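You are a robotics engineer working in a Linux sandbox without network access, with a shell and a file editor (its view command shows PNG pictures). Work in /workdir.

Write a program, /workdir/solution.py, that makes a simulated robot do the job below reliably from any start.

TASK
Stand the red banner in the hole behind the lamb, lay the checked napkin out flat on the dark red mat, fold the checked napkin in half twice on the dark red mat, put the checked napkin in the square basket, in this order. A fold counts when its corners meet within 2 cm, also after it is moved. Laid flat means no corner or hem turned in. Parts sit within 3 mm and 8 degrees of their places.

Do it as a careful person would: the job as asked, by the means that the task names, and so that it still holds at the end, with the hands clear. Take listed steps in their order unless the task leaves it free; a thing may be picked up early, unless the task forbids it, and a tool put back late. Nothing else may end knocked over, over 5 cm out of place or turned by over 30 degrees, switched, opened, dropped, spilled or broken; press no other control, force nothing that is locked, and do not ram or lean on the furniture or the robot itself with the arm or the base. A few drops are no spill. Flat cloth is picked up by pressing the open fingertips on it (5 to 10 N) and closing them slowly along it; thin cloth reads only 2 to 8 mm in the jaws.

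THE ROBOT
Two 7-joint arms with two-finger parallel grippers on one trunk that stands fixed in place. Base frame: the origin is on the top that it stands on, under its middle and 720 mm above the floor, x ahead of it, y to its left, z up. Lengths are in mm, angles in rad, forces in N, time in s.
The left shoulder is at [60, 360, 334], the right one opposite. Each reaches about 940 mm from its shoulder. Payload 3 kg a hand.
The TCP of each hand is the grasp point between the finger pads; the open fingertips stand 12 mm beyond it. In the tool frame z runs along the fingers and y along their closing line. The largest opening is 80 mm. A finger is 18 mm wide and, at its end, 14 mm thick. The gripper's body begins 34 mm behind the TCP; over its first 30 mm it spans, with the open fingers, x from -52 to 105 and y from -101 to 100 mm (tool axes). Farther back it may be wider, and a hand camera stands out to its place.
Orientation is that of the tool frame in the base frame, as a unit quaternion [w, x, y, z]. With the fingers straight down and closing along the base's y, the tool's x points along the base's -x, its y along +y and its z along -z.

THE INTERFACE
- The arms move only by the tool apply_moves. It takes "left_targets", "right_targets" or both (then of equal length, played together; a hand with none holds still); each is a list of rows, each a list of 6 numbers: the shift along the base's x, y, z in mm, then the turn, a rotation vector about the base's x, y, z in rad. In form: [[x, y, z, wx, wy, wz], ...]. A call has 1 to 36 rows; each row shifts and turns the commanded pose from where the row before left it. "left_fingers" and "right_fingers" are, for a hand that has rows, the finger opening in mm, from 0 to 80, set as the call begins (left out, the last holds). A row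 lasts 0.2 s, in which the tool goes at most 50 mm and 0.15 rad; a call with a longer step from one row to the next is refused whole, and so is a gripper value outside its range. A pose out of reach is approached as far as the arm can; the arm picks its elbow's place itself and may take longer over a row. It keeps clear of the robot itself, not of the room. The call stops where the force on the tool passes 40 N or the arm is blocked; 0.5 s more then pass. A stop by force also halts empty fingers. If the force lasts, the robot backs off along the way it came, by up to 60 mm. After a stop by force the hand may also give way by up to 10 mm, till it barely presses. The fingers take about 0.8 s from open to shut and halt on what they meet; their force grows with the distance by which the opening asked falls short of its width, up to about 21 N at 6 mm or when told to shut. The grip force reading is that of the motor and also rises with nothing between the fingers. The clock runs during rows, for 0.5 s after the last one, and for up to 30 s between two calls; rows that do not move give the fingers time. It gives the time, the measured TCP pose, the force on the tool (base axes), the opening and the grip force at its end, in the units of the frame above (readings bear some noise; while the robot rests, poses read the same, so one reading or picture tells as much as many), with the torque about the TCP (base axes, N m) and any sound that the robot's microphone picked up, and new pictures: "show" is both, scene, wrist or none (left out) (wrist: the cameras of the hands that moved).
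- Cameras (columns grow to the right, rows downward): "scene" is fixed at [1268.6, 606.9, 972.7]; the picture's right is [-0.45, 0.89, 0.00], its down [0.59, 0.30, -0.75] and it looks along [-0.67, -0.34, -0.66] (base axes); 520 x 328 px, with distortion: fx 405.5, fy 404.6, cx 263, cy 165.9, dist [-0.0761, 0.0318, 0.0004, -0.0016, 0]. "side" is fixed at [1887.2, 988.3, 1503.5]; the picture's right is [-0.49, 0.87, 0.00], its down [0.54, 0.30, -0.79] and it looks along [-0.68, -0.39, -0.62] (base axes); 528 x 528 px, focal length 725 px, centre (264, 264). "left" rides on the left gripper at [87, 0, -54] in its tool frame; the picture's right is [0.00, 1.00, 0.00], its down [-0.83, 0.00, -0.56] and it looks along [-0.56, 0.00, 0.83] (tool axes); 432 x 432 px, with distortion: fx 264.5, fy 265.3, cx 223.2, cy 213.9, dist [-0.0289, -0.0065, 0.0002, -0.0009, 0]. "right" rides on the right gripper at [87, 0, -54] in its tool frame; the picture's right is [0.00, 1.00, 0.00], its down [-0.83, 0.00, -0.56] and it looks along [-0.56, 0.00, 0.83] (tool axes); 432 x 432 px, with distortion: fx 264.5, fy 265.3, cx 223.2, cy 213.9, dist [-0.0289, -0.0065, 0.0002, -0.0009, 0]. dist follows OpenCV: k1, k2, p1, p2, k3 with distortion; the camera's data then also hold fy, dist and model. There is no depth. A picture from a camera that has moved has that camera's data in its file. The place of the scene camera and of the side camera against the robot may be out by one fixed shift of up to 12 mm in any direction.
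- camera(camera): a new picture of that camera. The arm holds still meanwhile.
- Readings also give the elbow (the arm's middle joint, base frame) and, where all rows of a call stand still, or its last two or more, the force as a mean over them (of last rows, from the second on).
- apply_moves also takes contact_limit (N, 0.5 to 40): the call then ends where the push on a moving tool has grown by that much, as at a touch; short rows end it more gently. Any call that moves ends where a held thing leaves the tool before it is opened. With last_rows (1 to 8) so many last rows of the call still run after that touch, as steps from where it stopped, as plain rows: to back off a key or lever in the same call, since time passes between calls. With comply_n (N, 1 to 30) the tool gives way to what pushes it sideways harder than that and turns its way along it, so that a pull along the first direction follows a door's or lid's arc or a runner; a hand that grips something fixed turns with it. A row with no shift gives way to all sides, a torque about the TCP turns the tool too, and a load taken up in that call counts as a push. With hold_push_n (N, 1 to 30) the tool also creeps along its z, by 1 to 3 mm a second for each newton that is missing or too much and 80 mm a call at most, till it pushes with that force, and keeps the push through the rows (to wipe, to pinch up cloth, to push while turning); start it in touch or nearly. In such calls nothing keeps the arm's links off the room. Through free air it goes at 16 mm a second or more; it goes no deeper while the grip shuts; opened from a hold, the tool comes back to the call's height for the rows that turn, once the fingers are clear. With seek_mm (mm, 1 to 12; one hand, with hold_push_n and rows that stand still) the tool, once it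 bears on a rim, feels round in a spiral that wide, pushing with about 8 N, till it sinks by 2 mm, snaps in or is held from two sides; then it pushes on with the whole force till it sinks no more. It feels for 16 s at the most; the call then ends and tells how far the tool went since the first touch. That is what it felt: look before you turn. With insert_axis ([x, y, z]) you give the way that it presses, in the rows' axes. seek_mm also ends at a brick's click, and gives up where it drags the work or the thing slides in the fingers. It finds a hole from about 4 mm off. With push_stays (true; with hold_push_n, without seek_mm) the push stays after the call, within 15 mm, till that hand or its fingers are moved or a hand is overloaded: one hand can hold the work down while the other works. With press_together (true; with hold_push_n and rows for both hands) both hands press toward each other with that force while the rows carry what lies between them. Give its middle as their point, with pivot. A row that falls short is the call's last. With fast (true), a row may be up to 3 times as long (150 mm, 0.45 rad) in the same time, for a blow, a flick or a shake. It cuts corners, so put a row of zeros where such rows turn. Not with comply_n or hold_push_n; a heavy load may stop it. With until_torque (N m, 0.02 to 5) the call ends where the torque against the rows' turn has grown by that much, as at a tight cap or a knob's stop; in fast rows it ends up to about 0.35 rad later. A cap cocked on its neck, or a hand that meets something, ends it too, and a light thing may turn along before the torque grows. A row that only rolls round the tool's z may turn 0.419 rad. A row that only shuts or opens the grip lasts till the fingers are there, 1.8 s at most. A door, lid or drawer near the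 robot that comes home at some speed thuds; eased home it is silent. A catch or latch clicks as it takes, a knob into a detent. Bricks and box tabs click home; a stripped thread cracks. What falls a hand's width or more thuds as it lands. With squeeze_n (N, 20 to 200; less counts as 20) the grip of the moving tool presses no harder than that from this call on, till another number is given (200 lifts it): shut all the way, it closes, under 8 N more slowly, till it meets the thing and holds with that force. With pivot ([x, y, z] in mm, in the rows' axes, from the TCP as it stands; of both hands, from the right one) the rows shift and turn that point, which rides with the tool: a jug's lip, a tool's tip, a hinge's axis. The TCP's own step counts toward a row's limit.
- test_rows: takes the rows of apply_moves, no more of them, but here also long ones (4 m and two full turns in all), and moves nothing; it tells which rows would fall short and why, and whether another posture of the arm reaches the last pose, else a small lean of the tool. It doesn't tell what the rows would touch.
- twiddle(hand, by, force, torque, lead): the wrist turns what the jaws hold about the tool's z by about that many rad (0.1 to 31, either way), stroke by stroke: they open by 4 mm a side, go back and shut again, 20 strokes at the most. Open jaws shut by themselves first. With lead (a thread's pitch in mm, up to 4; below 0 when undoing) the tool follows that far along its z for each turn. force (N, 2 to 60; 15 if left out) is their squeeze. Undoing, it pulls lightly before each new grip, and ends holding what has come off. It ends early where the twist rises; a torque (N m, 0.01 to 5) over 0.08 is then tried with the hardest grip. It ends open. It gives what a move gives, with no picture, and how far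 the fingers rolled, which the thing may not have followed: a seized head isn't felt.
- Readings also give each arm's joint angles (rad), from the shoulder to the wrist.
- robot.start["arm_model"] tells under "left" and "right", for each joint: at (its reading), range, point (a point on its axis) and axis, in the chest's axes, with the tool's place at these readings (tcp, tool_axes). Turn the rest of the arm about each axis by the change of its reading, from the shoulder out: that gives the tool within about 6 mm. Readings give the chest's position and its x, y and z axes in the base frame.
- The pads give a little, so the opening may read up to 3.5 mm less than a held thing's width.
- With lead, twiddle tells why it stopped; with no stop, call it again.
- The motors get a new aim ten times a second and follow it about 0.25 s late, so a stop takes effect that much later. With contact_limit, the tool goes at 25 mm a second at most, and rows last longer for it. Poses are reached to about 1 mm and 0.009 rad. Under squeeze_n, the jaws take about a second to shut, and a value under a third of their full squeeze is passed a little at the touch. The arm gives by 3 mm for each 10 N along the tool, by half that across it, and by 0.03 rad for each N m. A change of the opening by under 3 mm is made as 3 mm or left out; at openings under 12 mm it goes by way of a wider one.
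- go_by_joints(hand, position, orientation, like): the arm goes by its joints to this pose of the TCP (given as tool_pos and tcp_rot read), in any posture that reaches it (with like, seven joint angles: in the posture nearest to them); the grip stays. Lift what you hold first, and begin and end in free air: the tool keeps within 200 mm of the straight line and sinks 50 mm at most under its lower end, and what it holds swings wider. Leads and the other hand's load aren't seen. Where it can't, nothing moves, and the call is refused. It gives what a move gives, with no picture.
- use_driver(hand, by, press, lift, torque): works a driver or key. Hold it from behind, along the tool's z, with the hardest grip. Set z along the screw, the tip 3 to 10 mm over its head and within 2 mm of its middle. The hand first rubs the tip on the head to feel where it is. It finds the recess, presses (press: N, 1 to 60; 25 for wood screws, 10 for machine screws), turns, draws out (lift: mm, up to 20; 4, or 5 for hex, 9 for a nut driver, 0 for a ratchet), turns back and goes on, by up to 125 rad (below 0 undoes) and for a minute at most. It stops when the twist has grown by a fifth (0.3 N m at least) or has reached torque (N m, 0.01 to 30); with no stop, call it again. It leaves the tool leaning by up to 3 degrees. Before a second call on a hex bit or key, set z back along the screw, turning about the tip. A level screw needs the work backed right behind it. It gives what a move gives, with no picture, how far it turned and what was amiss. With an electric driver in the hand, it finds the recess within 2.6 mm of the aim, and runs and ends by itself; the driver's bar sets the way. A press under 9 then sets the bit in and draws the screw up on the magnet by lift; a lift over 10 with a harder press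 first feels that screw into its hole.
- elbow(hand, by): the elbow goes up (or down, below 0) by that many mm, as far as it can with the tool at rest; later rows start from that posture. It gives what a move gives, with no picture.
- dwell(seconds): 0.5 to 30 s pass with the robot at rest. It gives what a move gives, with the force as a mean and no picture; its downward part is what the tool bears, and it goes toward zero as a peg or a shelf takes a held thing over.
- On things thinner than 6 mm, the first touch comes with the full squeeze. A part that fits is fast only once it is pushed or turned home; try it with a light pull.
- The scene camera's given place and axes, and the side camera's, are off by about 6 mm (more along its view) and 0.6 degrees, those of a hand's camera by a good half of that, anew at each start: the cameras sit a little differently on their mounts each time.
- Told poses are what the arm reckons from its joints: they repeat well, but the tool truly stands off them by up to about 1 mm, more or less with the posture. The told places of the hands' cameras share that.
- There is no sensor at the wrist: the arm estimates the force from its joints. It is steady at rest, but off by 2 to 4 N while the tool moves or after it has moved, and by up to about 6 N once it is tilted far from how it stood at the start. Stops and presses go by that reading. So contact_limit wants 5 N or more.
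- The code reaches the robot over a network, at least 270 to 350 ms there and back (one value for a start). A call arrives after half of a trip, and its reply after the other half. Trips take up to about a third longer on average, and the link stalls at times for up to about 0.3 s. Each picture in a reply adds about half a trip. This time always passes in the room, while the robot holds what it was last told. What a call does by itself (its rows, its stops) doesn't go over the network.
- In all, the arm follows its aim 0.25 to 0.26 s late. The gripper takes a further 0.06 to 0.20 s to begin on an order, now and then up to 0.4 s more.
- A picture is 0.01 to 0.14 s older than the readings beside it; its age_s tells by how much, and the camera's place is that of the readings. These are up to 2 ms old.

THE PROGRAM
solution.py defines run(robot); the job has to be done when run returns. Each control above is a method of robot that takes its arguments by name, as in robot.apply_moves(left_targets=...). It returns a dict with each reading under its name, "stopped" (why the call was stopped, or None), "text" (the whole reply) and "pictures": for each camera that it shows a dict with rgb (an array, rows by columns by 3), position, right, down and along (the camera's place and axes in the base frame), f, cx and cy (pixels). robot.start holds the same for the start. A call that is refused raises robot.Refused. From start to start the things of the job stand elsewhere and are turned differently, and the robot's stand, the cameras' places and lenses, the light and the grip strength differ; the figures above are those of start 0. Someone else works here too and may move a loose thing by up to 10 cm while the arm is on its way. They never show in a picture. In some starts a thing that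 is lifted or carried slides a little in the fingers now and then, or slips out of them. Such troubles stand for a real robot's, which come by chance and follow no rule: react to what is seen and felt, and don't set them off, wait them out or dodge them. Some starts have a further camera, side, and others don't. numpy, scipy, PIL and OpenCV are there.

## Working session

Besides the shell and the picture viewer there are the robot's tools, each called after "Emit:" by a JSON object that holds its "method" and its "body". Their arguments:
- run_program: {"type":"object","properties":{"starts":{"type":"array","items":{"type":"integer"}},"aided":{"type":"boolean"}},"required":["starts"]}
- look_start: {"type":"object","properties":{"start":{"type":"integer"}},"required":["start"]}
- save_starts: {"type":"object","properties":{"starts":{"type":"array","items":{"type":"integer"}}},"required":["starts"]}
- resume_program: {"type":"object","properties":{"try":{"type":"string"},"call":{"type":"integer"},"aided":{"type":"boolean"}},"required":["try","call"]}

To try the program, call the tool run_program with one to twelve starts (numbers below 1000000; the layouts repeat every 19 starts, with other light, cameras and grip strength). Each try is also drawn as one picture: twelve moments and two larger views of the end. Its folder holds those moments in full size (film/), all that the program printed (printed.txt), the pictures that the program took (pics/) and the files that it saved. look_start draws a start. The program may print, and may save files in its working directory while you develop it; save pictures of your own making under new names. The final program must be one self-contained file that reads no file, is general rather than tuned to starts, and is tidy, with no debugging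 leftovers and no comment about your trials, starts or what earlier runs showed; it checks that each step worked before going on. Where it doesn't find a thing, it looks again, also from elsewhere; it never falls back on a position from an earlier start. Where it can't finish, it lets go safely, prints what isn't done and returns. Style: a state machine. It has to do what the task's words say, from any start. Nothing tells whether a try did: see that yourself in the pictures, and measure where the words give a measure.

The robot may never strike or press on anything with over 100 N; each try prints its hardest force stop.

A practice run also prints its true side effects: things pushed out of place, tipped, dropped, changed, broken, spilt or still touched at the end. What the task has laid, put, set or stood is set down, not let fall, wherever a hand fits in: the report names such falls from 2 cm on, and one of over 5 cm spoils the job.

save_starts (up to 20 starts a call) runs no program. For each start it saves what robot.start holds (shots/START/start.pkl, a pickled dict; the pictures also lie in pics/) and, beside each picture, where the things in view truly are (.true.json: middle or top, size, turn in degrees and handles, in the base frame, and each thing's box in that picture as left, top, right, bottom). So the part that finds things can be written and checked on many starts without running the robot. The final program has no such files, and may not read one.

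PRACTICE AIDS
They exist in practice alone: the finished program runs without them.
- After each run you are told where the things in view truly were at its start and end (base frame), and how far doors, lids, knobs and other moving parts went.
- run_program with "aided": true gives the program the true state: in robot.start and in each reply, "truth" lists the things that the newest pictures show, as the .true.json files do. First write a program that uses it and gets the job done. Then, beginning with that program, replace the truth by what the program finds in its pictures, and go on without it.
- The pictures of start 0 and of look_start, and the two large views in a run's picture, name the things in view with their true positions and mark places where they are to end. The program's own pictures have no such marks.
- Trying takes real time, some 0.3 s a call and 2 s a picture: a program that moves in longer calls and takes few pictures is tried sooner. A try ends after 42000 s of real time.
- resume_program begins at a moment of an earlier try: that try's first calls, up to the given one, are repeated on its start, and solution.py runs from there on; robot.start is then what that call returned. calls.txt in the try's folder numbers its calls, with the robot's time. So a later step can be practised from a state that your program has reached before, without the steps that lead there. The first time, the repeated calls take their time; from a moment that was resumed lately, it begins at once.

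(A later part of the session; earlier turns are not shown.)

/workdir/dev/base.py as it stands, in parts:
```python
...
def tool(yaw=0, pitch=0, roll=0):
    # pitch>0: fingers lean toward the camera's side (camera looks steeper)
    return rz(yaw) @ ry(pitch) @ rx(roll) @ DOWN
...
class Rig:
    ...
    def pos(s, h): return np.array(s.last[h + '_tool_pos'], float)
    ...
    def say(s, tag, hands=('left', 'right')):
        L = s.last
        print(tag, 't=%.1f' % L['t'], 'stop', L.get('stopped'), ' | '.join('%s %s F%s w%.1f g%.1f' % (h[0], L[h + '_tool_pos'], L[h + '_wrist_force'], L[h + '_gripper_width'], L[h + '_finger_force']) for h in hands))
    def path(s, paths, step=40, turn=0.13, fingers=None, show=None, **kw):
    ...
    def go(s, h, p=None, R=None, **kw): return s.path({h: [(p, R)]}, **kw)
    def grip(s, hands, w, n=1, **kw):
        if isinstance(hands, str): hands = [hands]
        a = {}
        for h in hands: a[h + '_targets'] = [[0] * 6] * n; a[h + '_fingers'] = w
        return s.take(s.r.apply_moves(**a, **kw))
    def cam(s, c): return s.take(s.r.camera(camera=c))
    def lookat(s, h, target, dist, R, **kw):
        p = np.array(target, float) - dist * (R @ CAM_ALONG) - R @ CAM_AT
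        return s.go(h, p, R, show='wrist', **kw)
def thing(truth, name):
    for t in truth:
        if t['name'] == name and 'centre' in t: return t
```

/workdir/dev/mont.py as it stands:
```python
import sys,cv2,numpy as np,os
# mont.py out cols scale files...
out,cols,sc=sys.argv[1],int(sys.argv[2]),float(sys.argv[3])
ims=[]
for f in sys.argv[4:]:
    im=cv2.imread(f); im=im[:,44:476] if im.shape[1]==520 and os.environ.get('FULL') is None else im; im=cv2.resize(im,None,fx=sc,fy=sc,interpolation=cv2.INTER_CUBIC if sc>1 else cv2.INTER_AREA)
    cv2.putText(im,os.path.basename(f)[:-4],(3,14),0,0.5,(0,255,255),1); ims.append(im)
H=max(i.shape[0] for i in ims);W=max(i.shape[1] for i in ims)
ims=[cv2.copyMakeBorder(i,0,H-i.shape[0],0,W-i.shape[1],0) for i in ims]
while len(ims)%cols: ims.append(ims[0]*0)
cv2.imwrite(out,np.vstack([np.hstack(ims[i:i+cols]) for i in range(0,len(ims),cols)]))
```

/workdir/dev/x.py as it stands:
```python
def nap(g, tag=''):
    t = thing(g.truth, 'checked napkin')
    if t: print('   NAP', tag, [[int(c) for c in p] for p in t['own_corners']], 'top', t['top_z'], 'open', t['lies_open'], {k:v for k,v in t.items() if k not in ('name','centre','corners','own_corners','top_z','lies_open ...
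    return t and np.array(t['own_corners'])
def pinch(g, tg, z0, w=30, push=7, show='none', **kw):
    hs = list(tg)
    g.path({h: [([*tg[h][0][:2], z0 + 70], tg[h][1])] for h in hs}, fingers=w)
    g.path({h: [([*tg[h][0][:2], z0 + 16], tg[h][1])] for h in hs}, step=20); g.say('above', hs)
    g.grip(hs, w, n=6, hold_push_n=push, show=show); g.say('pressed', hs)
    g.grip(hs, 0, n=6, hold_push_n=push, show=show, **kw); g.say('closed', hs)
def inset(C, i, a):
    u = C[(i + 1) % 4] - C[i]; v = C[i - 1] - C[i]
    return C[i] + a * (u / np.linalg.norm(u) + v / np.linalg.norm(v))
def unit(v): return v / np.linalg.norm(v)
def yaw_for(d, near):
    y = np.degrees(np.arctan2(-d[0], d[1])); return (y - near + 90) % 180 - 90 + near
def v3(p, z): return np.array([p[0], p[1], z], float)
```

Emit:
{"method": "run_program", "body": {"starts": [2], "aided": true}}

```text
start 2: the program ran to its end; ended at 16 s after 6 calls; force stops 0; side effects: none; picture: runs/008_start2/film.png
truly, at the start (base frame, mm): plaster lamb middle [277.0, 204.0, 40.0], turned -178.0 degrees; easter banner middle [411.0, 214.0, 73.0], turned -78.0 degrees; checked napkin middle [599.0, 322.0, 11.0], its own corners [[504.0, 440.0, 1.0], [507.0, 224.0, 1.0], [690.0, 192.0, 1.0], [683.0, 427.0, 1.0]], 48% lying open; dark red mat top [414.0, -145.0, 4.0], turned -89.0 degrees; square basket top [361.0, 413.0, 5.0], turned -90.0 degrees; white egg middle [546.0, 742.0, 71.0], turned 0.0 degrees; square basket middle [361.0, 413.0, 15.0], turned -90.0 degrees; dye bowl middle [290.0, 750.0, 80.0], turned 0.0 degrees; white egg middle [494.0, 794.0, 71.0], turned 0.0 degrees; dark red mat middle [414.0, -145.0, 2.0], turned -89.0 degrees; banner block middle [406.0, 241.0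, 12.0], turned -78.0 degrees; boiled egg tray middle [520.0, 820.0, 50.0], turned 90.0 degrees; white egg middle [546.0, 846.0, 71.0], turned 0.0 degrees
truly, at the end (base frame, mm): plaster lamb middle [277.0, 204.0, 40.0], turned -178.0 degrees; easter banner middle [411.0, 214.0, 73.0], turned -78.0 degrees; checked napkin middle [600.0, 321.0, 11.0], its own corners [[504.0, 440.0, 1.0], [507.0, 224.0, 1.0], [687.0, 196.0, 1.0], [683.0, 427.0, 1.0]], 49% lying open; dark red mat top [414.0, -145.0, 4.0], turned -89.0 degrees; square basket top [361.0, 413.0, 5.0], turned -90.0 degrees; small t-shirt middle [369.0, -584.0, 52.0], its own corners (two of the hem, then the upper outer ends) [[479.0, -559.0, 55.0], [476.0, -634.0, 49.0], [397.0, -651.0, 51.0], [400.0, -521.0, 52.0]], the middle of its top edge [480.0, -582.0, 51.0], 29% lying open; banner block middle [406.0, 241.0, 12.0], turned -78.0 degrees; folded t-shirt middle [376.0, -582.0, 31.0], turned -89.0 degrees; folded t-shirt middle [387.0, -589.0, 10.0], turned -91.0 degrees; square basket middle [361.0, 413.0, 15.0], turned -90.0 degrees
   NAP  [[504, 440, 1], [507, 224, 1], [690, 192, 1], [683, 427, 1]] top 45.0 open 0.48 {}
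above t=7.7 stop None l [671.4, 224.0, 15.8] F[0.4, 0.9, 0.5] w30.2 g0.0
pressed t=9.8 stop None l [671.4, 223.9, 13.4] F[-0.7, 1.4, 7.3] w30.2 g0.0
closed t=12.9 stop None l [671.9, 223.6, 13.4] F[0.6, -1.1, 5.8] w0.0 g33.0
24.789777517318726
lift t=15.6 stop None l [670.9, 222.1, 46.1] F[0.2, 0.5, 0.1] w0.0 g33.8 | r [399.8, -499.9, 300.0] F[-1.1, 2.2, 1.1] w80.0 g0.1
   NAP  [[504, 440, 1], [507, 224, 1], [687, 196, 1], [683, 427, 1]] top 45.0 open 0.49 {}
```

```bash
cd /workdir; d=$(ls -d runs/* | tail -1); python3 dev/mont.py tmp/a.png 6 0.75 $(ls $d/pics/*.png | grep -v '/000')
```

```text
(no output)
```

View /workdir/tmp/a.png

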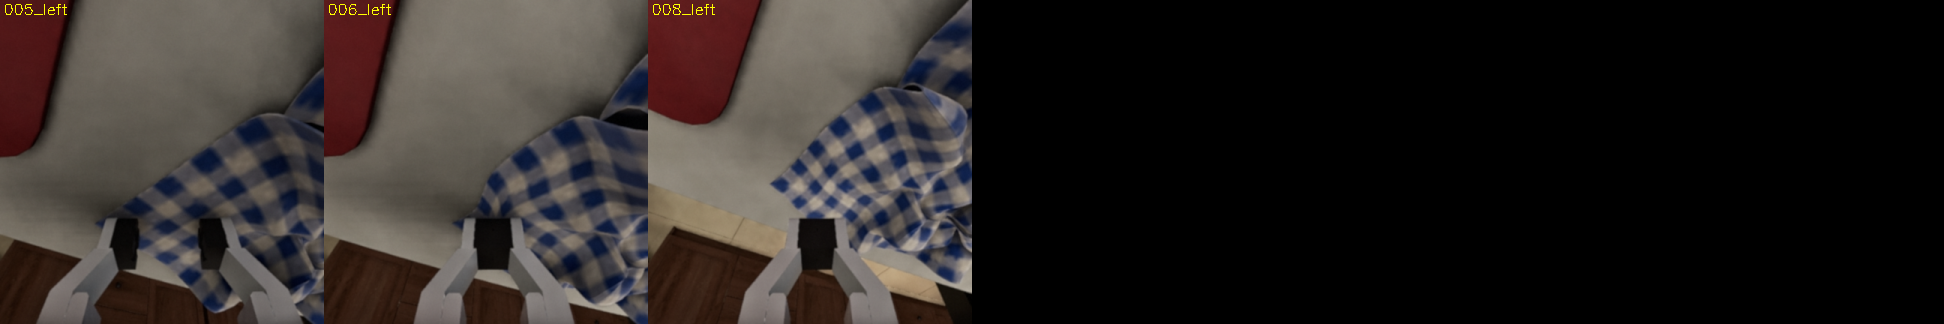

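```bash
cd /workdir; cat > dev/e4.py <<'E'
def run(robot):
    g = Rig(robot); g.truth = robot.start['truth']; t0=time.time()
    C = nap(g); mat=np.array(thing(g.truth,'dark red mat')['centre'])
    p = C[2]+35*np.array([.17,.98,0])+20*np.array([-.94,.33,0])
    g.path({'left': [([*p[:2], 250], tool(-12))],'right':[([400, -500, 300], tool(0, 0))]})
    pinch(g, {'left': (p, tool(-12))}, 0, w=44, show='wrist'); print(time.time()-t0)
    g.go('left', [*p[:2], 50], step=10, show='wrist'); g.say('lift'); nap(g)
    if g.last['left_gripper_width']<0.5: return
    g.path({'left':[([640,mat[1]+200,50],None),([520,mat[1]+20,50],tool(-30)),([370,mat[1]-90,45],tool(-50)),([380,mat[1]-83,22],None)]}, step=25,show='wrist'); g.say('drag'); nap(g)
    g.grip('left', 30, 3)
    g.go('left', g.pos('left')+[0,0,100],show='wrist')
    g.lookat('left', [mat[0]+30,mat[1]+40,0], 420, tool(0,34)); C=nap(g)
    e=unit(C[0]-C[3]); out=np.array([e[1],-e[0],0])
    pl=C[0]-35*e-20*out; pr=C[3]+35*e-20*out; Rl=tool(yaw_for(e,0)); Rr=tool(yaw_for(e,0))
    g.go('left',v3(pl,200),Rl); g.go('right',v3(pr,200),Rr)
    print(g.last['text'][:300])
E
cat dev/base.py dev/cam.py dev/x.py dev/e4.py > solution.py
```

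```text
(no output)
```

Emit:
{"method": "run_program", "body": {"starts": [2], "aided": true}}

```text
start 2: the program ran to its end; ended at 36 s after 12 calls; force stops 0; side effects: none; picture: runs/009_start2/film.png
truly, at the start (base frame, mm): plaster lamb middle [277.0, 204.0, 40.0], turned -178.0 degrees; easter banner middle [411.0, 214.0, 73.0], turned -78.0 degrees; checked napkin middle [599.0, 322.0, 11.0], its own corners [[504.0, 440.0, 1.0], [507.0, 224.0, 1.0], [690.0, 192.0, 1.0], [683.0, 427.0, 1.0]], 48% lying open; dark red mat top [414.0, -145.0, 4.0], turned -89.0 degrees; square basket top [361.0, 413.0, 5.0], turned -90.0 degrees; white egg middle [546.0, 742.0, 71.0], turned 0.0 degrees; square basket middle [361.0, 413.0, 15.0], turned -90.0 degrees; dye bowl middle [290.0, 750.0, 80.0], turned 0.0 degrees; white egg middle [494.0, 794.0, 71.0], turned 0.0 degrees; dark red mat middle [414.0, -145.0, 2.0], turned -89.0 degrees; banner block middle [406.0, 241.0, 12.0], turned -78.0 degrees; boiled egg tray middle [520.0, 820.0, 50.0], turned 90.0 degrees; white egg middle [546.0, 846.0, 71.0], turned 0.0 degrees
truly, at the end (base frame, mm): plaster lamb middle [277.0, 204.0, 40.0], turned -178.0 degrees; easter banner middle [411.0, 214.0, 73.0], turned -78.0 degrees; checked napkin middle [449.0, -115.0, 10.0], its own corners [[546.0, 67.0, 5.0], [381.0, 11.0, 5.0], [391.0, -278.0, 5.0], [598.0, -226.0, 5.0]], 70% lying open; dark red mat top [414.0, -145.0, 4.0], turned -89.0 degrees; square basket top [361.0, 413.0, 5.0], turned -90.0 degrees; dark red mat middle [414.0, -145.0, 2.0], turned -89.0 degrees; banner block middle [406.0, 241.0, 12.0], turned -78.0 degrees
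   NAP  [[504, 440, 1], [507, 224, 1], [690, 192, 1], [683, 427, 1]] top 45.0 open 0.48 {}
above t=8.7 stop None l [677.7, 232.1, 16.3] F[1.2, 0.7, 0.9] w44.1 g0.0
pressed t=10.7 stop None l [678.8, 232.0, 13.5] F[-2.8, -1.3, 9.4] w44.1 g0.1
closed t=14.2 stop None l [679.3, 232.9, 13.7] F[3.2, 1.1, 7.1] w1.5 g37.3
26.17306923866272
lift t=16.1 stop None l [676.2, 232.2, 46.1] F[0.1, -0.7, 1.0] w1.5 g36.5 | r [400.4, -499.9, 300.6] F[-0.6, 2.0, 0.7] w80.0 g0.0
   NAP  [[504, 440, 1], [507, 222, 1], [708, 214, 14], [678, 435, 1]] top 46.0 open 0.5 {}
drag t=22.6 stop None l [380.0, -228.0, 21.7] F[0.4, 0.6, 0.1] w1.5 g36.6 | r [400.5, -499.7, 300.7] F[-0.1, 1.9, 0.5] w80.0 g0.1
   NAP  [[546, 67, 5], [381, 11, 5], [395, -262, 18], [598, -226, 5]] top 36.0 open 0.69 {}
   NAP  [[546, 67, 5], [381, 11, 5], [391, -278, 5], [598, -226, 5]] top 35.0 open 0.7 {}
t: 35.5
left_tool_pos: [532.2, 28.2, 199.4]
left_tcp_rot: [0.001, -0.091, 0.996, -0.001]
left_wrist_force: [0.0, -1.4, -0.9]
left_wrist_torque: [0.3, 0.05, 0.19]
left_gripper_width: 29.6
left_finger_force: 0.1
left_joint angles: [0.34, 0.262, 0.279, 2.103, -0.101, 0.787, 0.864]
left_elbow: [202.0, 2
```

```bash
cd /workdir; d=$(ls -d runs/* | tail -1); python3 dev/mont.py tmp/a.png 3 1.2 $(ls $d/pics/*.png | grep -v '/000'); tail -4 $d/calls.txt
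```

```text
9 26.2 s apply_moves
10 29.8 s apply_moves
11 31.9 s apply_moves
12 35.5 s apply_moves
```

View /workdir/tmp/a.png

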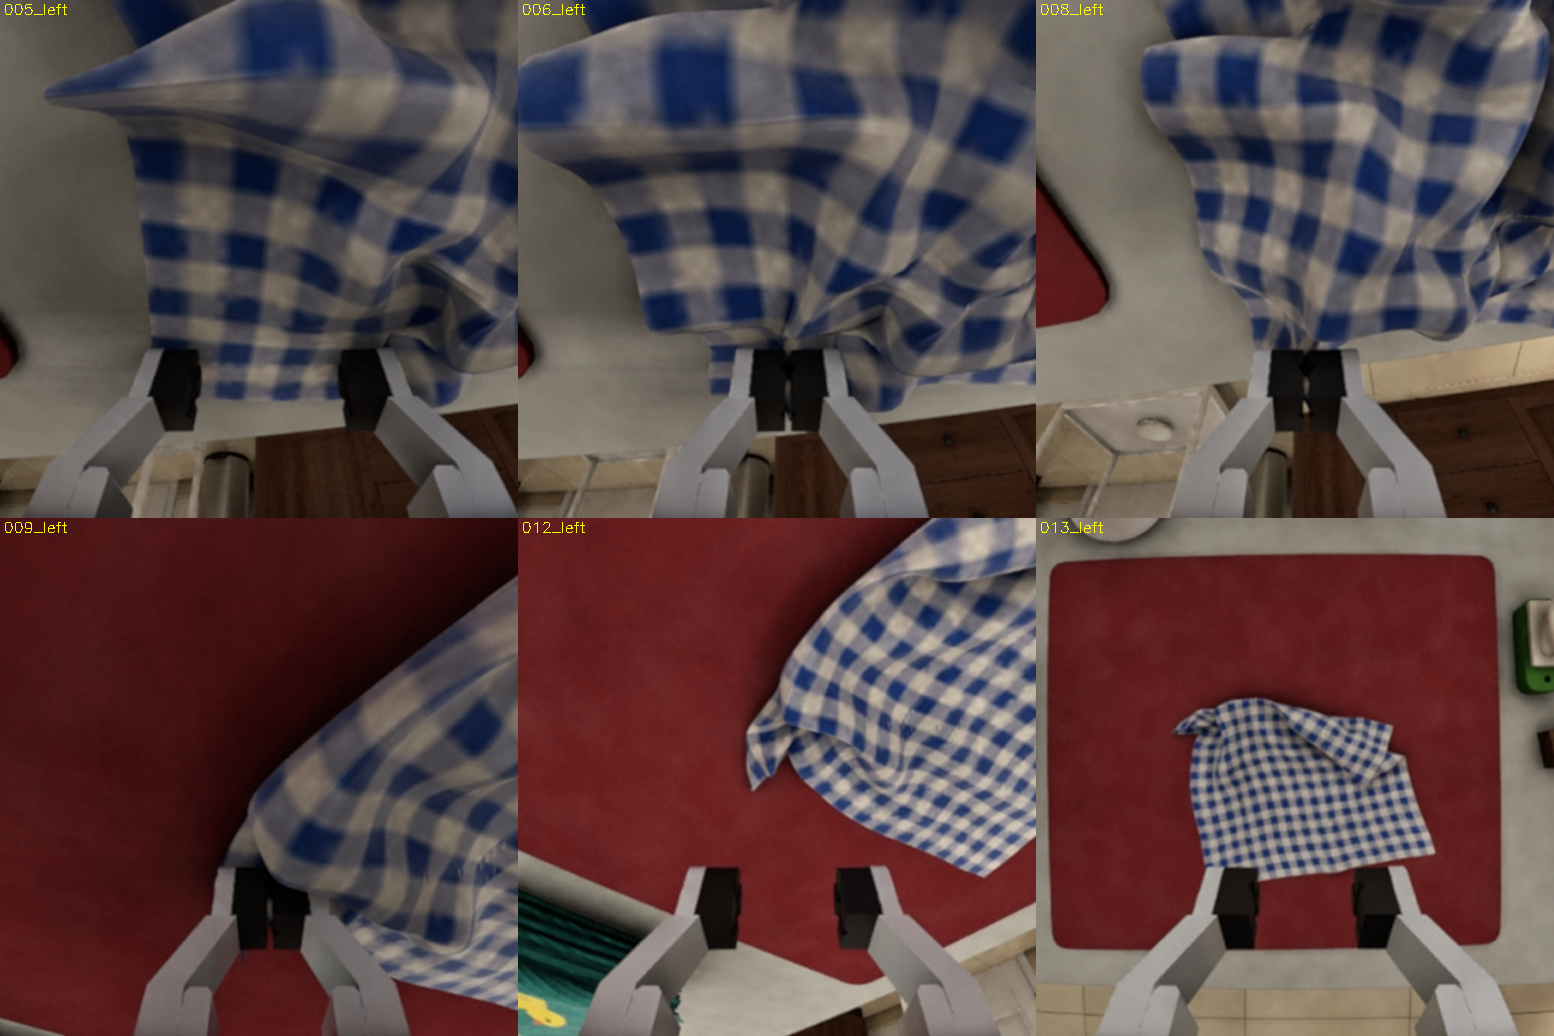

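```bash
cd /workdir; cat > dev/e5.py <<'E'
def run(robot):
    g = Rig(robot); g.truth = robot.start['truth']; t0=time.time()
    C = nap(g); mat=np.array(thing(g.truth,'dark red mat')['centre'])
    e=unit(C[0]-C[3]); out=np.array([e[1],-e[0],0])
    a,b=32,15
    pl=C[0]-a*e-b*out; pr=C[3]+a*e-b*out; Rl=tool(yaw_for(e,0)); Rr=tool(yaw_for(e,0))
    g.go('left',v3(pl,200),Rl); g.go('right',v3(pr,200),Rr)
    pinch(g,{'left':(pl,Rl),'right':(pr,Rr)},4,w=44,show='wrist')
    yc=mat[1]+40; hw=150-a-2
    def both(x,z): return ([x,yc+hw,z],tool(0)),([x,yc-hw,z],tool(0))
    def P(l,**k):
        b=[both(*q) for q in l]; return g.path({'left':[q[0] for q in b],'right':[q[1] for q in b]},**k)
    g.path({'left':[(v3(pl,60),None)],'right':[(v3(pr,60),None)]},step=15); g.say('lifted')
    if min(g.last['left_gripper_width'],g.last['right_gripper_width'])<0.5: return
    P([(420,250),(250,340)],step=25,show='both'); g.say('hang'); nap(g)
    P([(250,295),(300,245),(480,75),(560,50)],step=20,show='both'); g.say('laid'); nap(g)
    P([(560,22)],step=10,show='wrist'); nap(g)
    g.grip(['left','right'],44,3,show='wrist')
    P([(560,80)],step=20,show='both'); nap(g)
    g.path({'left':[([500,50,250],tool(0,20))],'right':[([400,-500,300],tool(0))]})
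    g.lookat('left', [470,yc,0], 420, tool(0,34),fingers=80); C=nap(g)
    print(time.time()-t0)
E
cat dev/base.py dev/cam.py dev/x.py dev/e5.py > solution.py
```

```text
(no output)
```

Emit:
{"method": "resume_program", "body": {"try": "009_start2", "call": 10, "aided": true}}

```text
start 2: the program ran to its end; ended at 76 s after 14 calls; force stops 0; side effects: none; picture: runs/010_start2/film.png
truly, at the start (base frame, mm): plaster lamb middle [277.0, 204.0, 40.0], turned -178.0 degrees; easter banner middle [411.0, 214.0, 73.0], turned -78.0 degrees; checked napkin middle [599.0, 322.0, 11.0], its own corners [[504.0, 440.0, 1.0], [507.0, 224.0, 1.0], [690.0, 192.0, 1.0], [683.0, 427.0, 1.0]], 48% lying open; dark red mat top [414.0, -145.0, 4.0], turned -89.0 degrees; square basket top [361.0, 413.0, 5.0], turned -90.0 degrees; white egg middle [546.0, 742.0, 71.0], turned 0.0 degrees; square basket middle [361.0, 413.0, 15.0], turned -90.0 degrees; dye bowl middle [290.0, 750.0, 80.0], turned 0.0 degrees; white egg middle [494.0, 794.0, 71.0], turned 0.0 degrees; dark red mat middle [414.0, -145.0, 2.0], turned -89.0 degrees; banner block middle [406.0, 241.0, 12.0], turned -78.0 degrees; boiled egg tray middle [520.0, 820.0, 50.0], turned 90.0 degrees; white egg middle [546.0, 846.0, 71.0], turned 0.0 degrees
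truly, at the end (base frame, mm): plaster lamb middle [277.0, 204.0, 40.0], turned -178.0 degrees; easter banner middle [411.0, 214.0, 73.0], turned -78.0 degrees; checked napkin middle [433.0, -114.0, 6.0], its own corners [[590.0, 27.0, 5.0], [290.0, 35.0, 5.0], [291.0, -263.0, 5.0], [577.0, -238.0, 5.0]], 95% lying open; dark red mat top [414.0, -145.0, 4.0], turned -89.0 degrees; square basket top [361.0, 413.0, 5.0], turned -90.0 degrees; small t-shirt middle [369.0, -584.0, 52.0], its own corners (two of the hem, then the upper outer ends) [[479.0, -559.0, 55.0], [476.0, -634.0, 49.0], [397.0, -651.0, 51.0], [400.0, -521.0, 52.0]], the middle of its top edge [480.0, -582.0, 51.0], 29% lying open; folded t-shirt middle [376.0, -582.0, 31.0], turned -89.0 degrees; folded t-shirt middle [387.0, -589.0, 10.0], turned -91.0 degrees; dark red mat middle [414.0, -145.0, 2.0], turned -89.0 degrees
   NAP  [[546, 67, 5], [381, 11, 5], [391, -278, 5], [598, -226, 5]] top 35.0 open 0.7 {}
above t=40.1 stop None l [537.4, 33.2, 20.2] F[-0.1, 0.3, 0.0] w43.5 g0.0 | r [577.7, -196.7, 20.4] F[-1.0, -0.1, 1.6] w44.1 g0.2
pressed t=42.2 stop None l [538.1, 33.2, 17.5] F[-1.7, 0.1, 7.1] w43.5 g0.1 | r [577.7, -196.7, 17.4] F[-0.7, 0.6, 6.1] w44.1 g0.2
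closed t=49.4 stop None l [538.9, 28.9, 17.7] F[2.1, -8.3, 6.4] w6.5 g6.1 | r [577.3, -191.9, 17.4] F[-2.9, 8.2, 7.3] w4.2 g7.3
lifted t=51.2 stop None l [536.0, 30.3, 57.5] F[4.3, -17.6, 0.4] w7.4 g10.3 | r [576.2, -193.7, 57.3] F[-5.0, 19.0, 1.0] w4.8 g9.8
hang t=55.7 stop None l [249.5, 9.1, 340.8] F[2.8, -34.9, 0.1] w5.1 g26.6 | r [252.2, -221.2, 341.2] F[-1.1, 33.5, -0.5] w2.1 g43.2
   NAP  [[272, 4, 314], [200, 18, 72], [219, -276, 90], [265, -223, 311]] top 342.0 open 0.21 {}
laid t=62.0 stop None l [558.2, 7.8, 49.3] F[0.2, -26.2, -0.5] w2.1 g42.9 | r [558.0, -217.5, 49.1] F[-2.5, 25.6, -0.1] w1.9 g42.6
   NAP  [[582, 12, 22], [290, 35, 5], [291, -263, 5], [571, -220, 19]] top 49.0 open 0.91 {}
   NAP  [[584, 19, 5], [290, 35, 5], [291, -263, 5], [572, -231, 5]] top 23.0 open 0.93 {}
   NAP  [[590, 27, 5], [290, 35, 5], [291, -263, 5], [577, -238, 5]] top 18.0 open 0.95 {}
   NAP  [[590, 27, 5], [290, 35, 5], [291, -263, 5], [577, -238, 5]] top 18.0 open 0.95 {}
124.4131383895874
```

```bash
cd /workdir; d=$(ls -d runs/* | tail -1); python3 dev/mont.py tmp/a.png 6 0.75 $(ls $d/pics/*.png | grep -v '/000'); tail -1 $d/calls.txt
```

```text
24 75.9 s apply_moves
```

View /workdir/tmp/a.png

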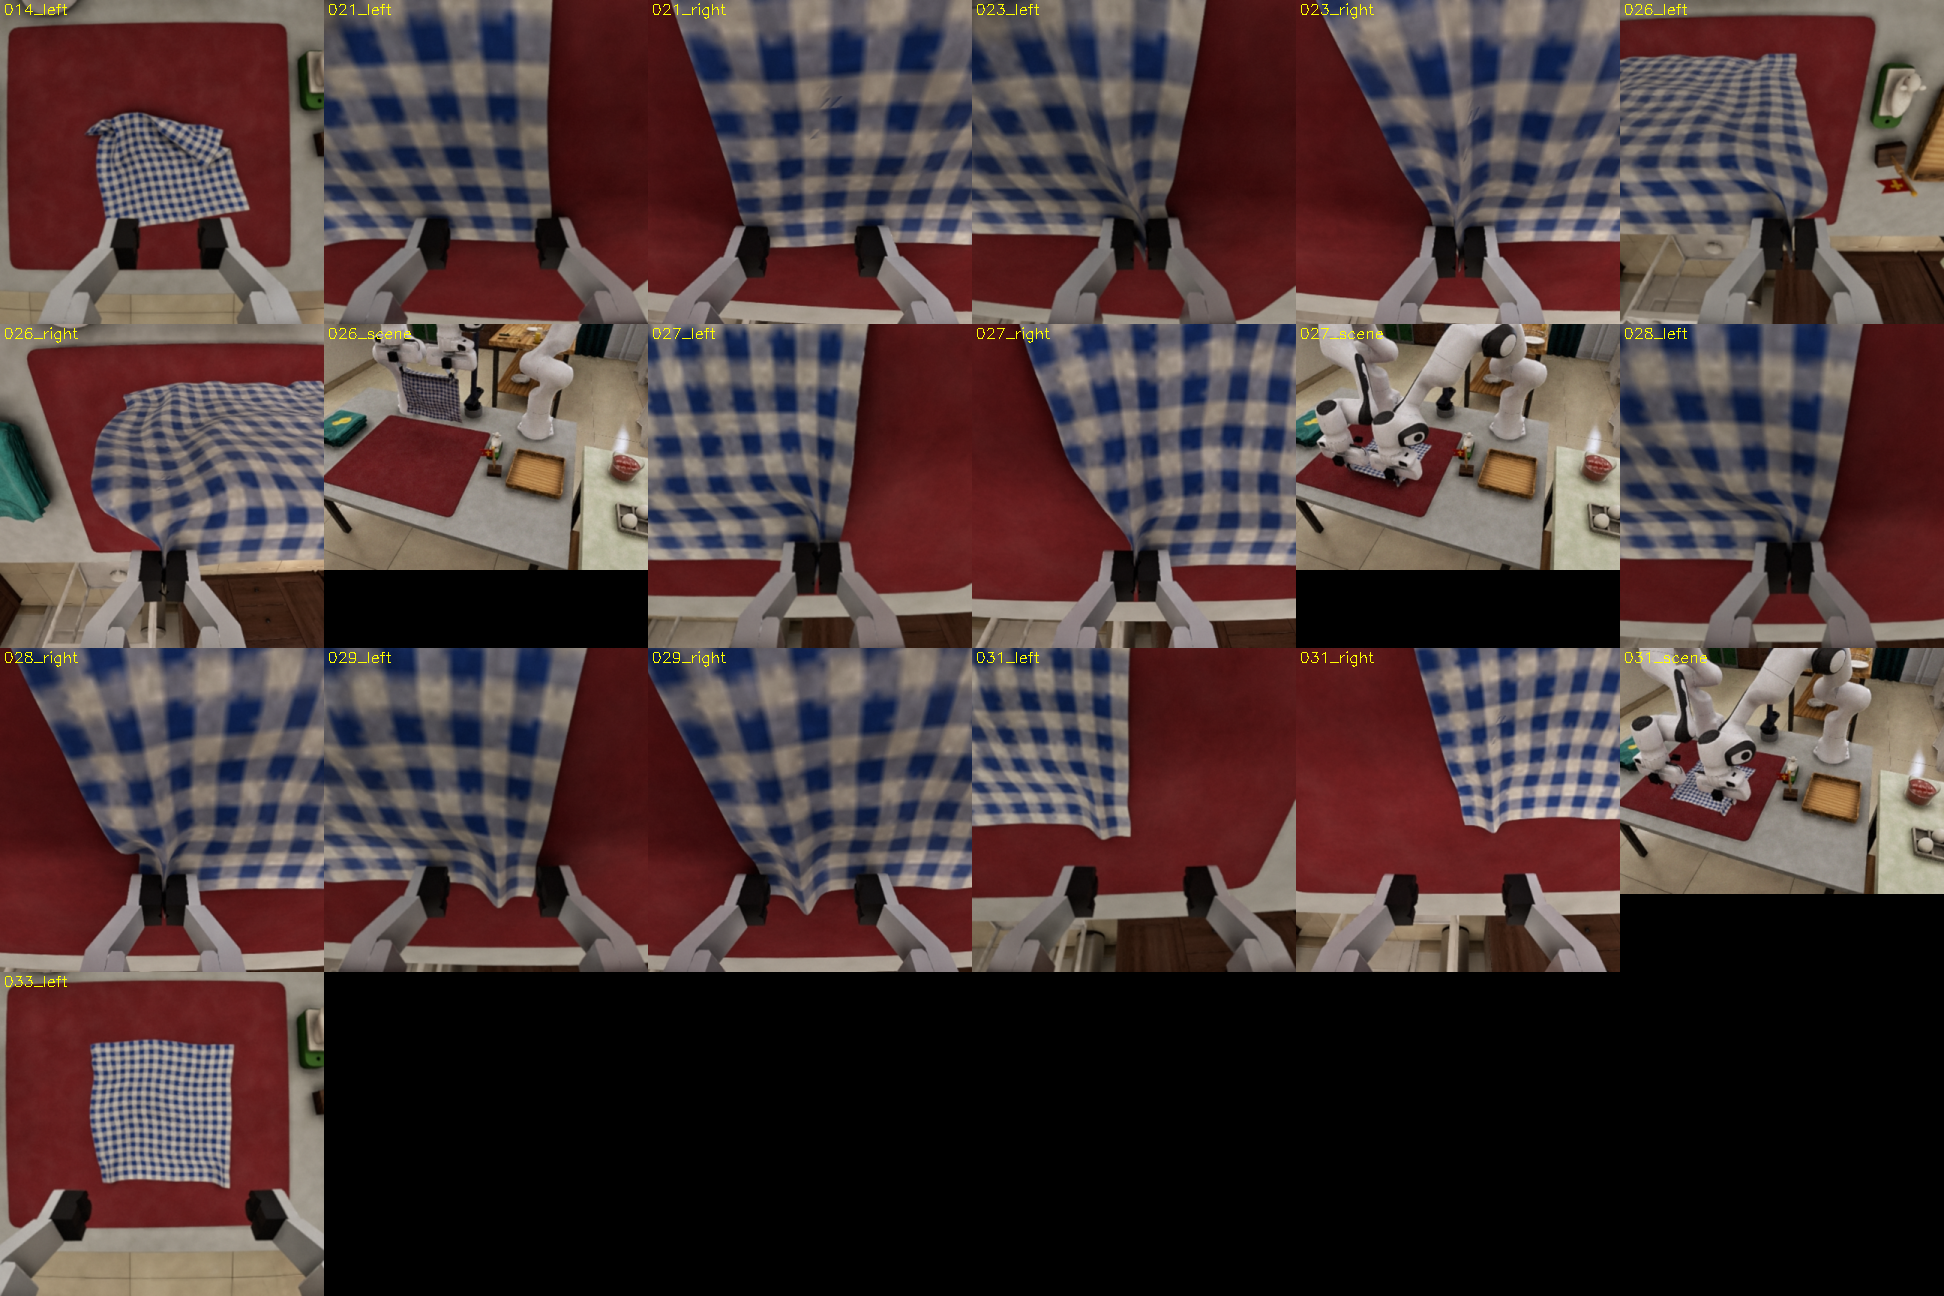

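```bash
cd /workdir; cat > dev/e6.py <<'E'
def run(robot):
    g = Rig(robot); g.truth = robot.start['truth']; t0=time.time()
    C = nap(g)
    pl=np.array([440,33-18,0.]); pr=np.array([440,-263+18,0.]); Rl=tool(-90); Rr=tool(90)
    g.path({'left':[(v3(pl,200),Rl)],'right':[(v3(pr,200),Rr)]})
    pinch(g,{'left':(pl,Rl),'right':(pr,Rr)},4,w=44)
    def P(l,**k): return g.path({'left':[([x,pl[1],z],Rl) for x,z in l],'right':[([x,pr[1]+3,z],Rr) for x,z in l]},**k)
    P([(440,60)],step=15,show='wrist'); g.say('lifted'); nap(g)
    if min(g.last['left_gripper_width'],g.last['right_gripper_width'])<0.5: return
    P([(440,170),(350,170)],step=15,show='both'); g.say('hang'); nap(g)
    P([(365,148),(500,30),(510,24)],step=15,show='both'); g.say('laid'); nap(g)
    g.grip(['left','right'],50,3)
    P([(510,80)],step=20,show='wrist'); nap(g)
    g.path({'left':[([500,50,250],tool(0,20))],'right':[([400,-500,300],tool(0))]})
    g.lookat('left', [470,-115,0], 330, tool(0,34),fingers=80); C=nap(g)
    print(time.time()-t0)
    p=np.array([C[:,0].mean()+72,C[:,1].mean(),0]); R=tool(0)
    pinch(g,{'left':(p,R)},6,w=50)
    g.go('left',v3(p,60),step=15,show='both'); g.say('lifted'); nap(g)
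    g.go('left',v3(p,180),step=15,show='both'); g.say('lifted'); nap(g)
    g.path({'left':[(v3(p,150)+[0,15,0],R),(v3(p,35)+[0,150,0],R),(v3(p,27)+[0,160,0],R)]},step=15,show='both'); nap(g)
    g.grip('left',60,3)
    g.go('left',g.pos('left')+[0,0,60],show='wrist')
    g.lookat('left', p+[0,80,0], 250, tool(0,34),fingers=80); C=nap(g)
    print(time.time()-t0)
E
cat dev/base.py dev/cam.py dev/x.py dev/e6.py > solution.py
```

```text
(no output)
```

Emit:
{"method": "resume_program", "body": {"try": "010_start2", "call": 24, "aided": true}}

```text
start 2: the program ran to its end; ended at 139 s after 22 calls; force stops 2, the hardest at 58 N; side effects: none; picture: runs/011_start2/film.png
truly, at the start (base frame, mm): plaster lamb middle [277.0, 204.0, 40.0], turned -178.0 degrees; easter banner middle [411.0, 214.0, 73.0], turned -78.0 degrees; checked napkin middle [599.0, 322.0, 11.0], its own corners [[504.0, 440.0, 1.0], [507.0, 224.0, 1.0], [690.0, 192.0, 1.0], [683.0, 427.0, 1.0]], 48% lying open; dark red mat top [414.0, -145.0, 4.0], turned -89.0 degrees; square basket top [361.0, 413.0, 5.0], turned -90.0 degrees; white egg middle [546.0, 742.0, 71.0], turned 0.0 degrees; square basket middle [361.0, 413.0, 15.0], turned -90.0 degrees; dye bowl middle [290.0, 750.0, 80.0], turned 0.0 degrees; white egg middle [494.0, 794.0, 71.0], turned 0.0 degrees; dark red mat middle [414.0, -145.0, 2.0], turned -89.0 degrees; banner block middle [406.0, 241.0, 12.0], turned -78.0 degrees; boiled egg tray middle [520.0, 820.0, 50.0], turned 90.0 degrees; white egg middle [546.0, 846.0, 71.0], turned 0.0 degrees
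truly, at the end (base frame, mm): plaster lamb middle [277.0, 204.0, 40.0], turned -178.0 degrees; easter banner middle [411.0, 214.0, 73.0], turned -78.0 degrees; checked napkin middle [451.0, -29.0, 13.0], its own corners [[466.0, 12.0, 5.0], [348.0, -45.0, 5.0], [366.0, -86.0, 24.0], [501.0, -155.0, 6.0]], 34% lying open; dark red mat top [414.0, -145.0, 4.0], turned -89.0 degrees; square basket top [361.0, 413.0, 5.0], turned -90.0 degrees; dark red mat middle [414.0, -145.0, 2.0], turned -89.0 degrees; small t-shirt middle [369.0, -584.0, 52.0], its own corners (two of the hem, then the upper outer ends) [[479.0, -559.0, 55.0], [476.0, -634.0, 49.0], [397.0, -651.0, 51.0], [400.0, -521.0, 52.0]], the middle of its top edge [480.0, -582.0, 51.0], 29% lying open; folded t-shirt middle [376.0, -582.0, 31.0], turned -89.0 degrees; folded t-shirt middle [387.0, -589.0, 10.0], turned -91.0 degrees; banner block middle [406.0, 241.0, 12.0], turned -78.0 degrees
[577, -238, 5]] top 18.0 open 0.95 {}
above t=84.6 stop None l [439.4, 14.8, 20.2] F[0.7, -0.1, -1.3] w44.1 g0.1 | r [440.2, -245.4, 20.0] F[-0.6, 1.4, 1.2] w43.5 g0.1
pressed t=87.0 stop stopped in row 6 (right hand): the force on the tool passed its limit at 58 N (the readings are from after the stop); the commanded pose is now the measured one l [440.7, 14.4, 17.8] F[1.8, -0.2, 1.4] w44.1 g0.0 | r [440.1, -245.1, 17.9] F[-0.9, 1.3, 2.0] w43.5 g0.0
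closed t=89.6 stop stopped in row 4 (right hand): the force on the tool passed its limit at 53 N (the readings are from after the stop); the commanded pose is now the measured one l [440.2, 14.0, 17.8] F[0.3, -1.8, -0.3] w1.9 g42.9 | r [440.6, -244.8, 17.8] F[0.5, 1.3, 1.4] w1.3 g43.2
lifted t=91.2 stop None l [440.1, 15.6, 59.4] F[0.1, -0.6, 0.5] w1.9 g43.2 | r [439.5, -242.3, 59.8] F[0.4, 0.3, 0.6] w1.3 g42.7
   NAP  [[566, 42, 5], [322, 42, 5], [304, -257, 5], [560, -250, 5]] top 60.0 open 0.84 {}
hang t=95.3 stop None l [350.4, 14.6, 170.0] F[1.5, -1.0, -0.2] w1.9 g42.7 | r [350.5, -243.0, 169.8] F[-0.1, 0.2, 1.3] w1.3 g42.7
   NAP  [[356, 44, 21], [336, 34, 25], [350, -264, 24], [350, -250, 25]] top 171.0 open 0.11 {}
laid t=99.6 stop None l [509.3, 15.1, 23.9] F[-1.4, -1.1, 1.6] w1.9 g43.3 | r [509.5, -241.6, 24.9] F[-1.9, 0.5, 0.6] w1.3 g42.8
   NAP  [[379, 49, 5], [378, 41, 6], [363, -259, 5], [379, -253, 5]] top 25.0 open 0.51 {}
   NAP  [[380, 49, 5], [378, 41, 7], [363, -259, 5], [379, -253, 5]] top 19.0 open 0.51 {}
   NAP  [[380, 49, 5], [378, 41, 7], [363, -259, 5], [379, -253, 5]] top 19.0 open 0.51 {}
75.8675308227539
above t=114.4 stop None l [447.2, -105.3, 22.3] F[0.1, -1.5, 0.1] w50.0 g0.0
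pressed t=116.5 stop None l [447.0, -105.9, 17.7] F[3.1, 0.5, 5.2] w50.2 g0.2
closed t=123.4 stop None l [448.0, -106.4, 19.0] F[3.0, -1.5, 6.5] w4.2 g14.6
lifted t=124.9 stop None l [445.7, -104.5, 56.4] F[0.2, -0.4, -2.2] w2.1 g5.0 | r [400.0, -500.3, 300.4] F[-1.8, 1.1, -0.1] w50.4 g0.0
   NAP  [[380, 47, 5], [367, 2, 7], [350, -225, 5], [380, -252, 5]] top 61.0 open 0.47 {}
lifted t=127.9 stop None l [446.2, -105.8, 180.1] F[0.0, -1.3, -0.8] w2.1 g5.0 | r [400.0, -500.3, 300.4] F[-1.8, 1.0, -0.1] w50.4 g0.1
   NAP  [[465, 12, 5], [364, -116, 52], [380, -137, 23], [454, -211, 6]] top 184.0 open 0.22 {}
   NAP  [[466, 12, 5], [348, -45, 5], [367, -85, 24], [501, -155, 6]] top 40.0 open 0.33 {}
   NAP  [[466, 12, 5], [348, -45, 5], [366, -86, 24], [501, -155, 6]] top 37.0 open 0.34 {}
158.68951892852783
```

```bash
cd /workdir; d=$(ls -d runs/* | tail -1); python3 dev/mont.py tmp/a.png 6 0.75 $(ls $d/pics/*.png | grep -v '/000'); tail -1 $d/calls.txt
```

```text
46 138.2 s apply_moves
```

View /workdir/tmp/a.png

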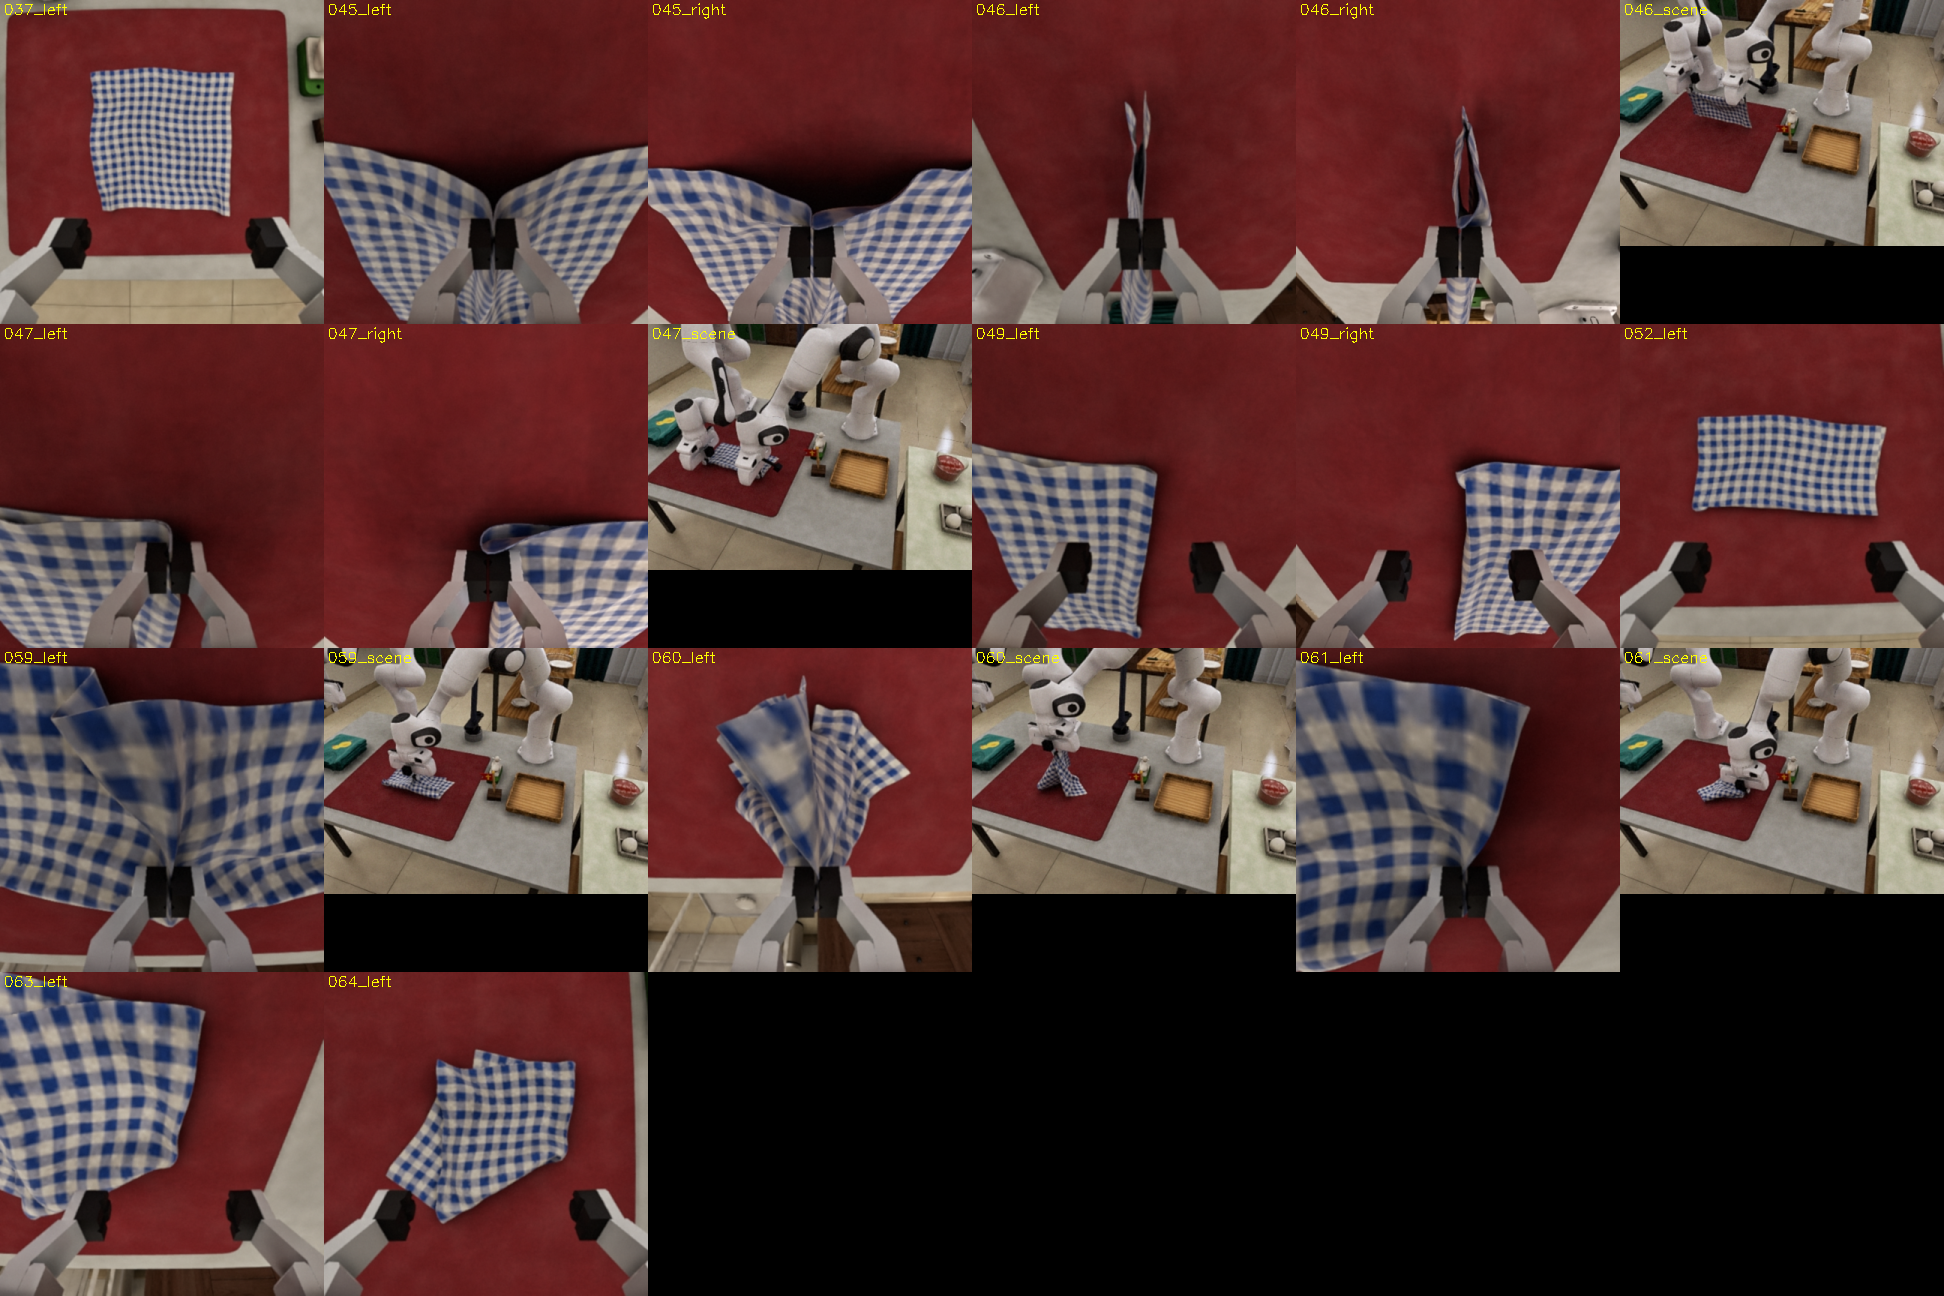

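```bash
cd /workdir; sed -n 33,38p runs/011_start2/calls.txt; cat >> dev/x.py <<'E'
def unpinch(g, hs, w, z, push=4):
    g.path({h: [(v3(g.pos(h), z), None)] for h in hs}, step=15)
    g.grip(hs, 0, n=4, hold_push_n=push); g.say('down', hs)
    g.grip(hs, w, n=5, hold_push_n=push); g.say('opened', hs)
    g.path({h: [(v3(g.pos(h), z+50), None)] for h in hs}, step=25)
E
cat > dev/e7.py <<'E'
def run(robot):
    g = Rig(robot); g.truth = robot.start['truth']; t0=time.time()
    C = nap(g); R=tool(0)
    g.go('right',[430,-330,120],tool(90,-15))
    for p,w,push in [((450,-105),50,25),((505,-105),70,7)]:
        print('TEST',p,w,push)
        pinch(g,{'left':(p,R)},6,w=w,push=push); nap(g)
        g.go('left',v3(p,55),step=15,show='both'); g.say('lifted',['left']); nap(g); g.cam('right')
        if w==70:
            g.go('left',v3(p,100),tool(0,30),step=15,show='both'); g.say('lifted',['left']); nap(g); g.cam('right')
            g.go('left',v3(p,190),tool(0,30),step=15,show='both'); g.say('lifted',['left']); nap(g); g.cam('right')
        else:
            unpinch(g,['left'],w,24); nap(g); g.cam('left')
    print(time.time()-t0)
E
cat dev/base.py dev/cam.py dev/x.py dev/e7.py > solution.py
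```

```text
33 102.1 s apply_moves
34 103.6 s apply_moves
35 107.4 s apply_moves
36 110.0 s apply_moves
37 112.9 s apply_moves
38 114.4 s apply_moves
```

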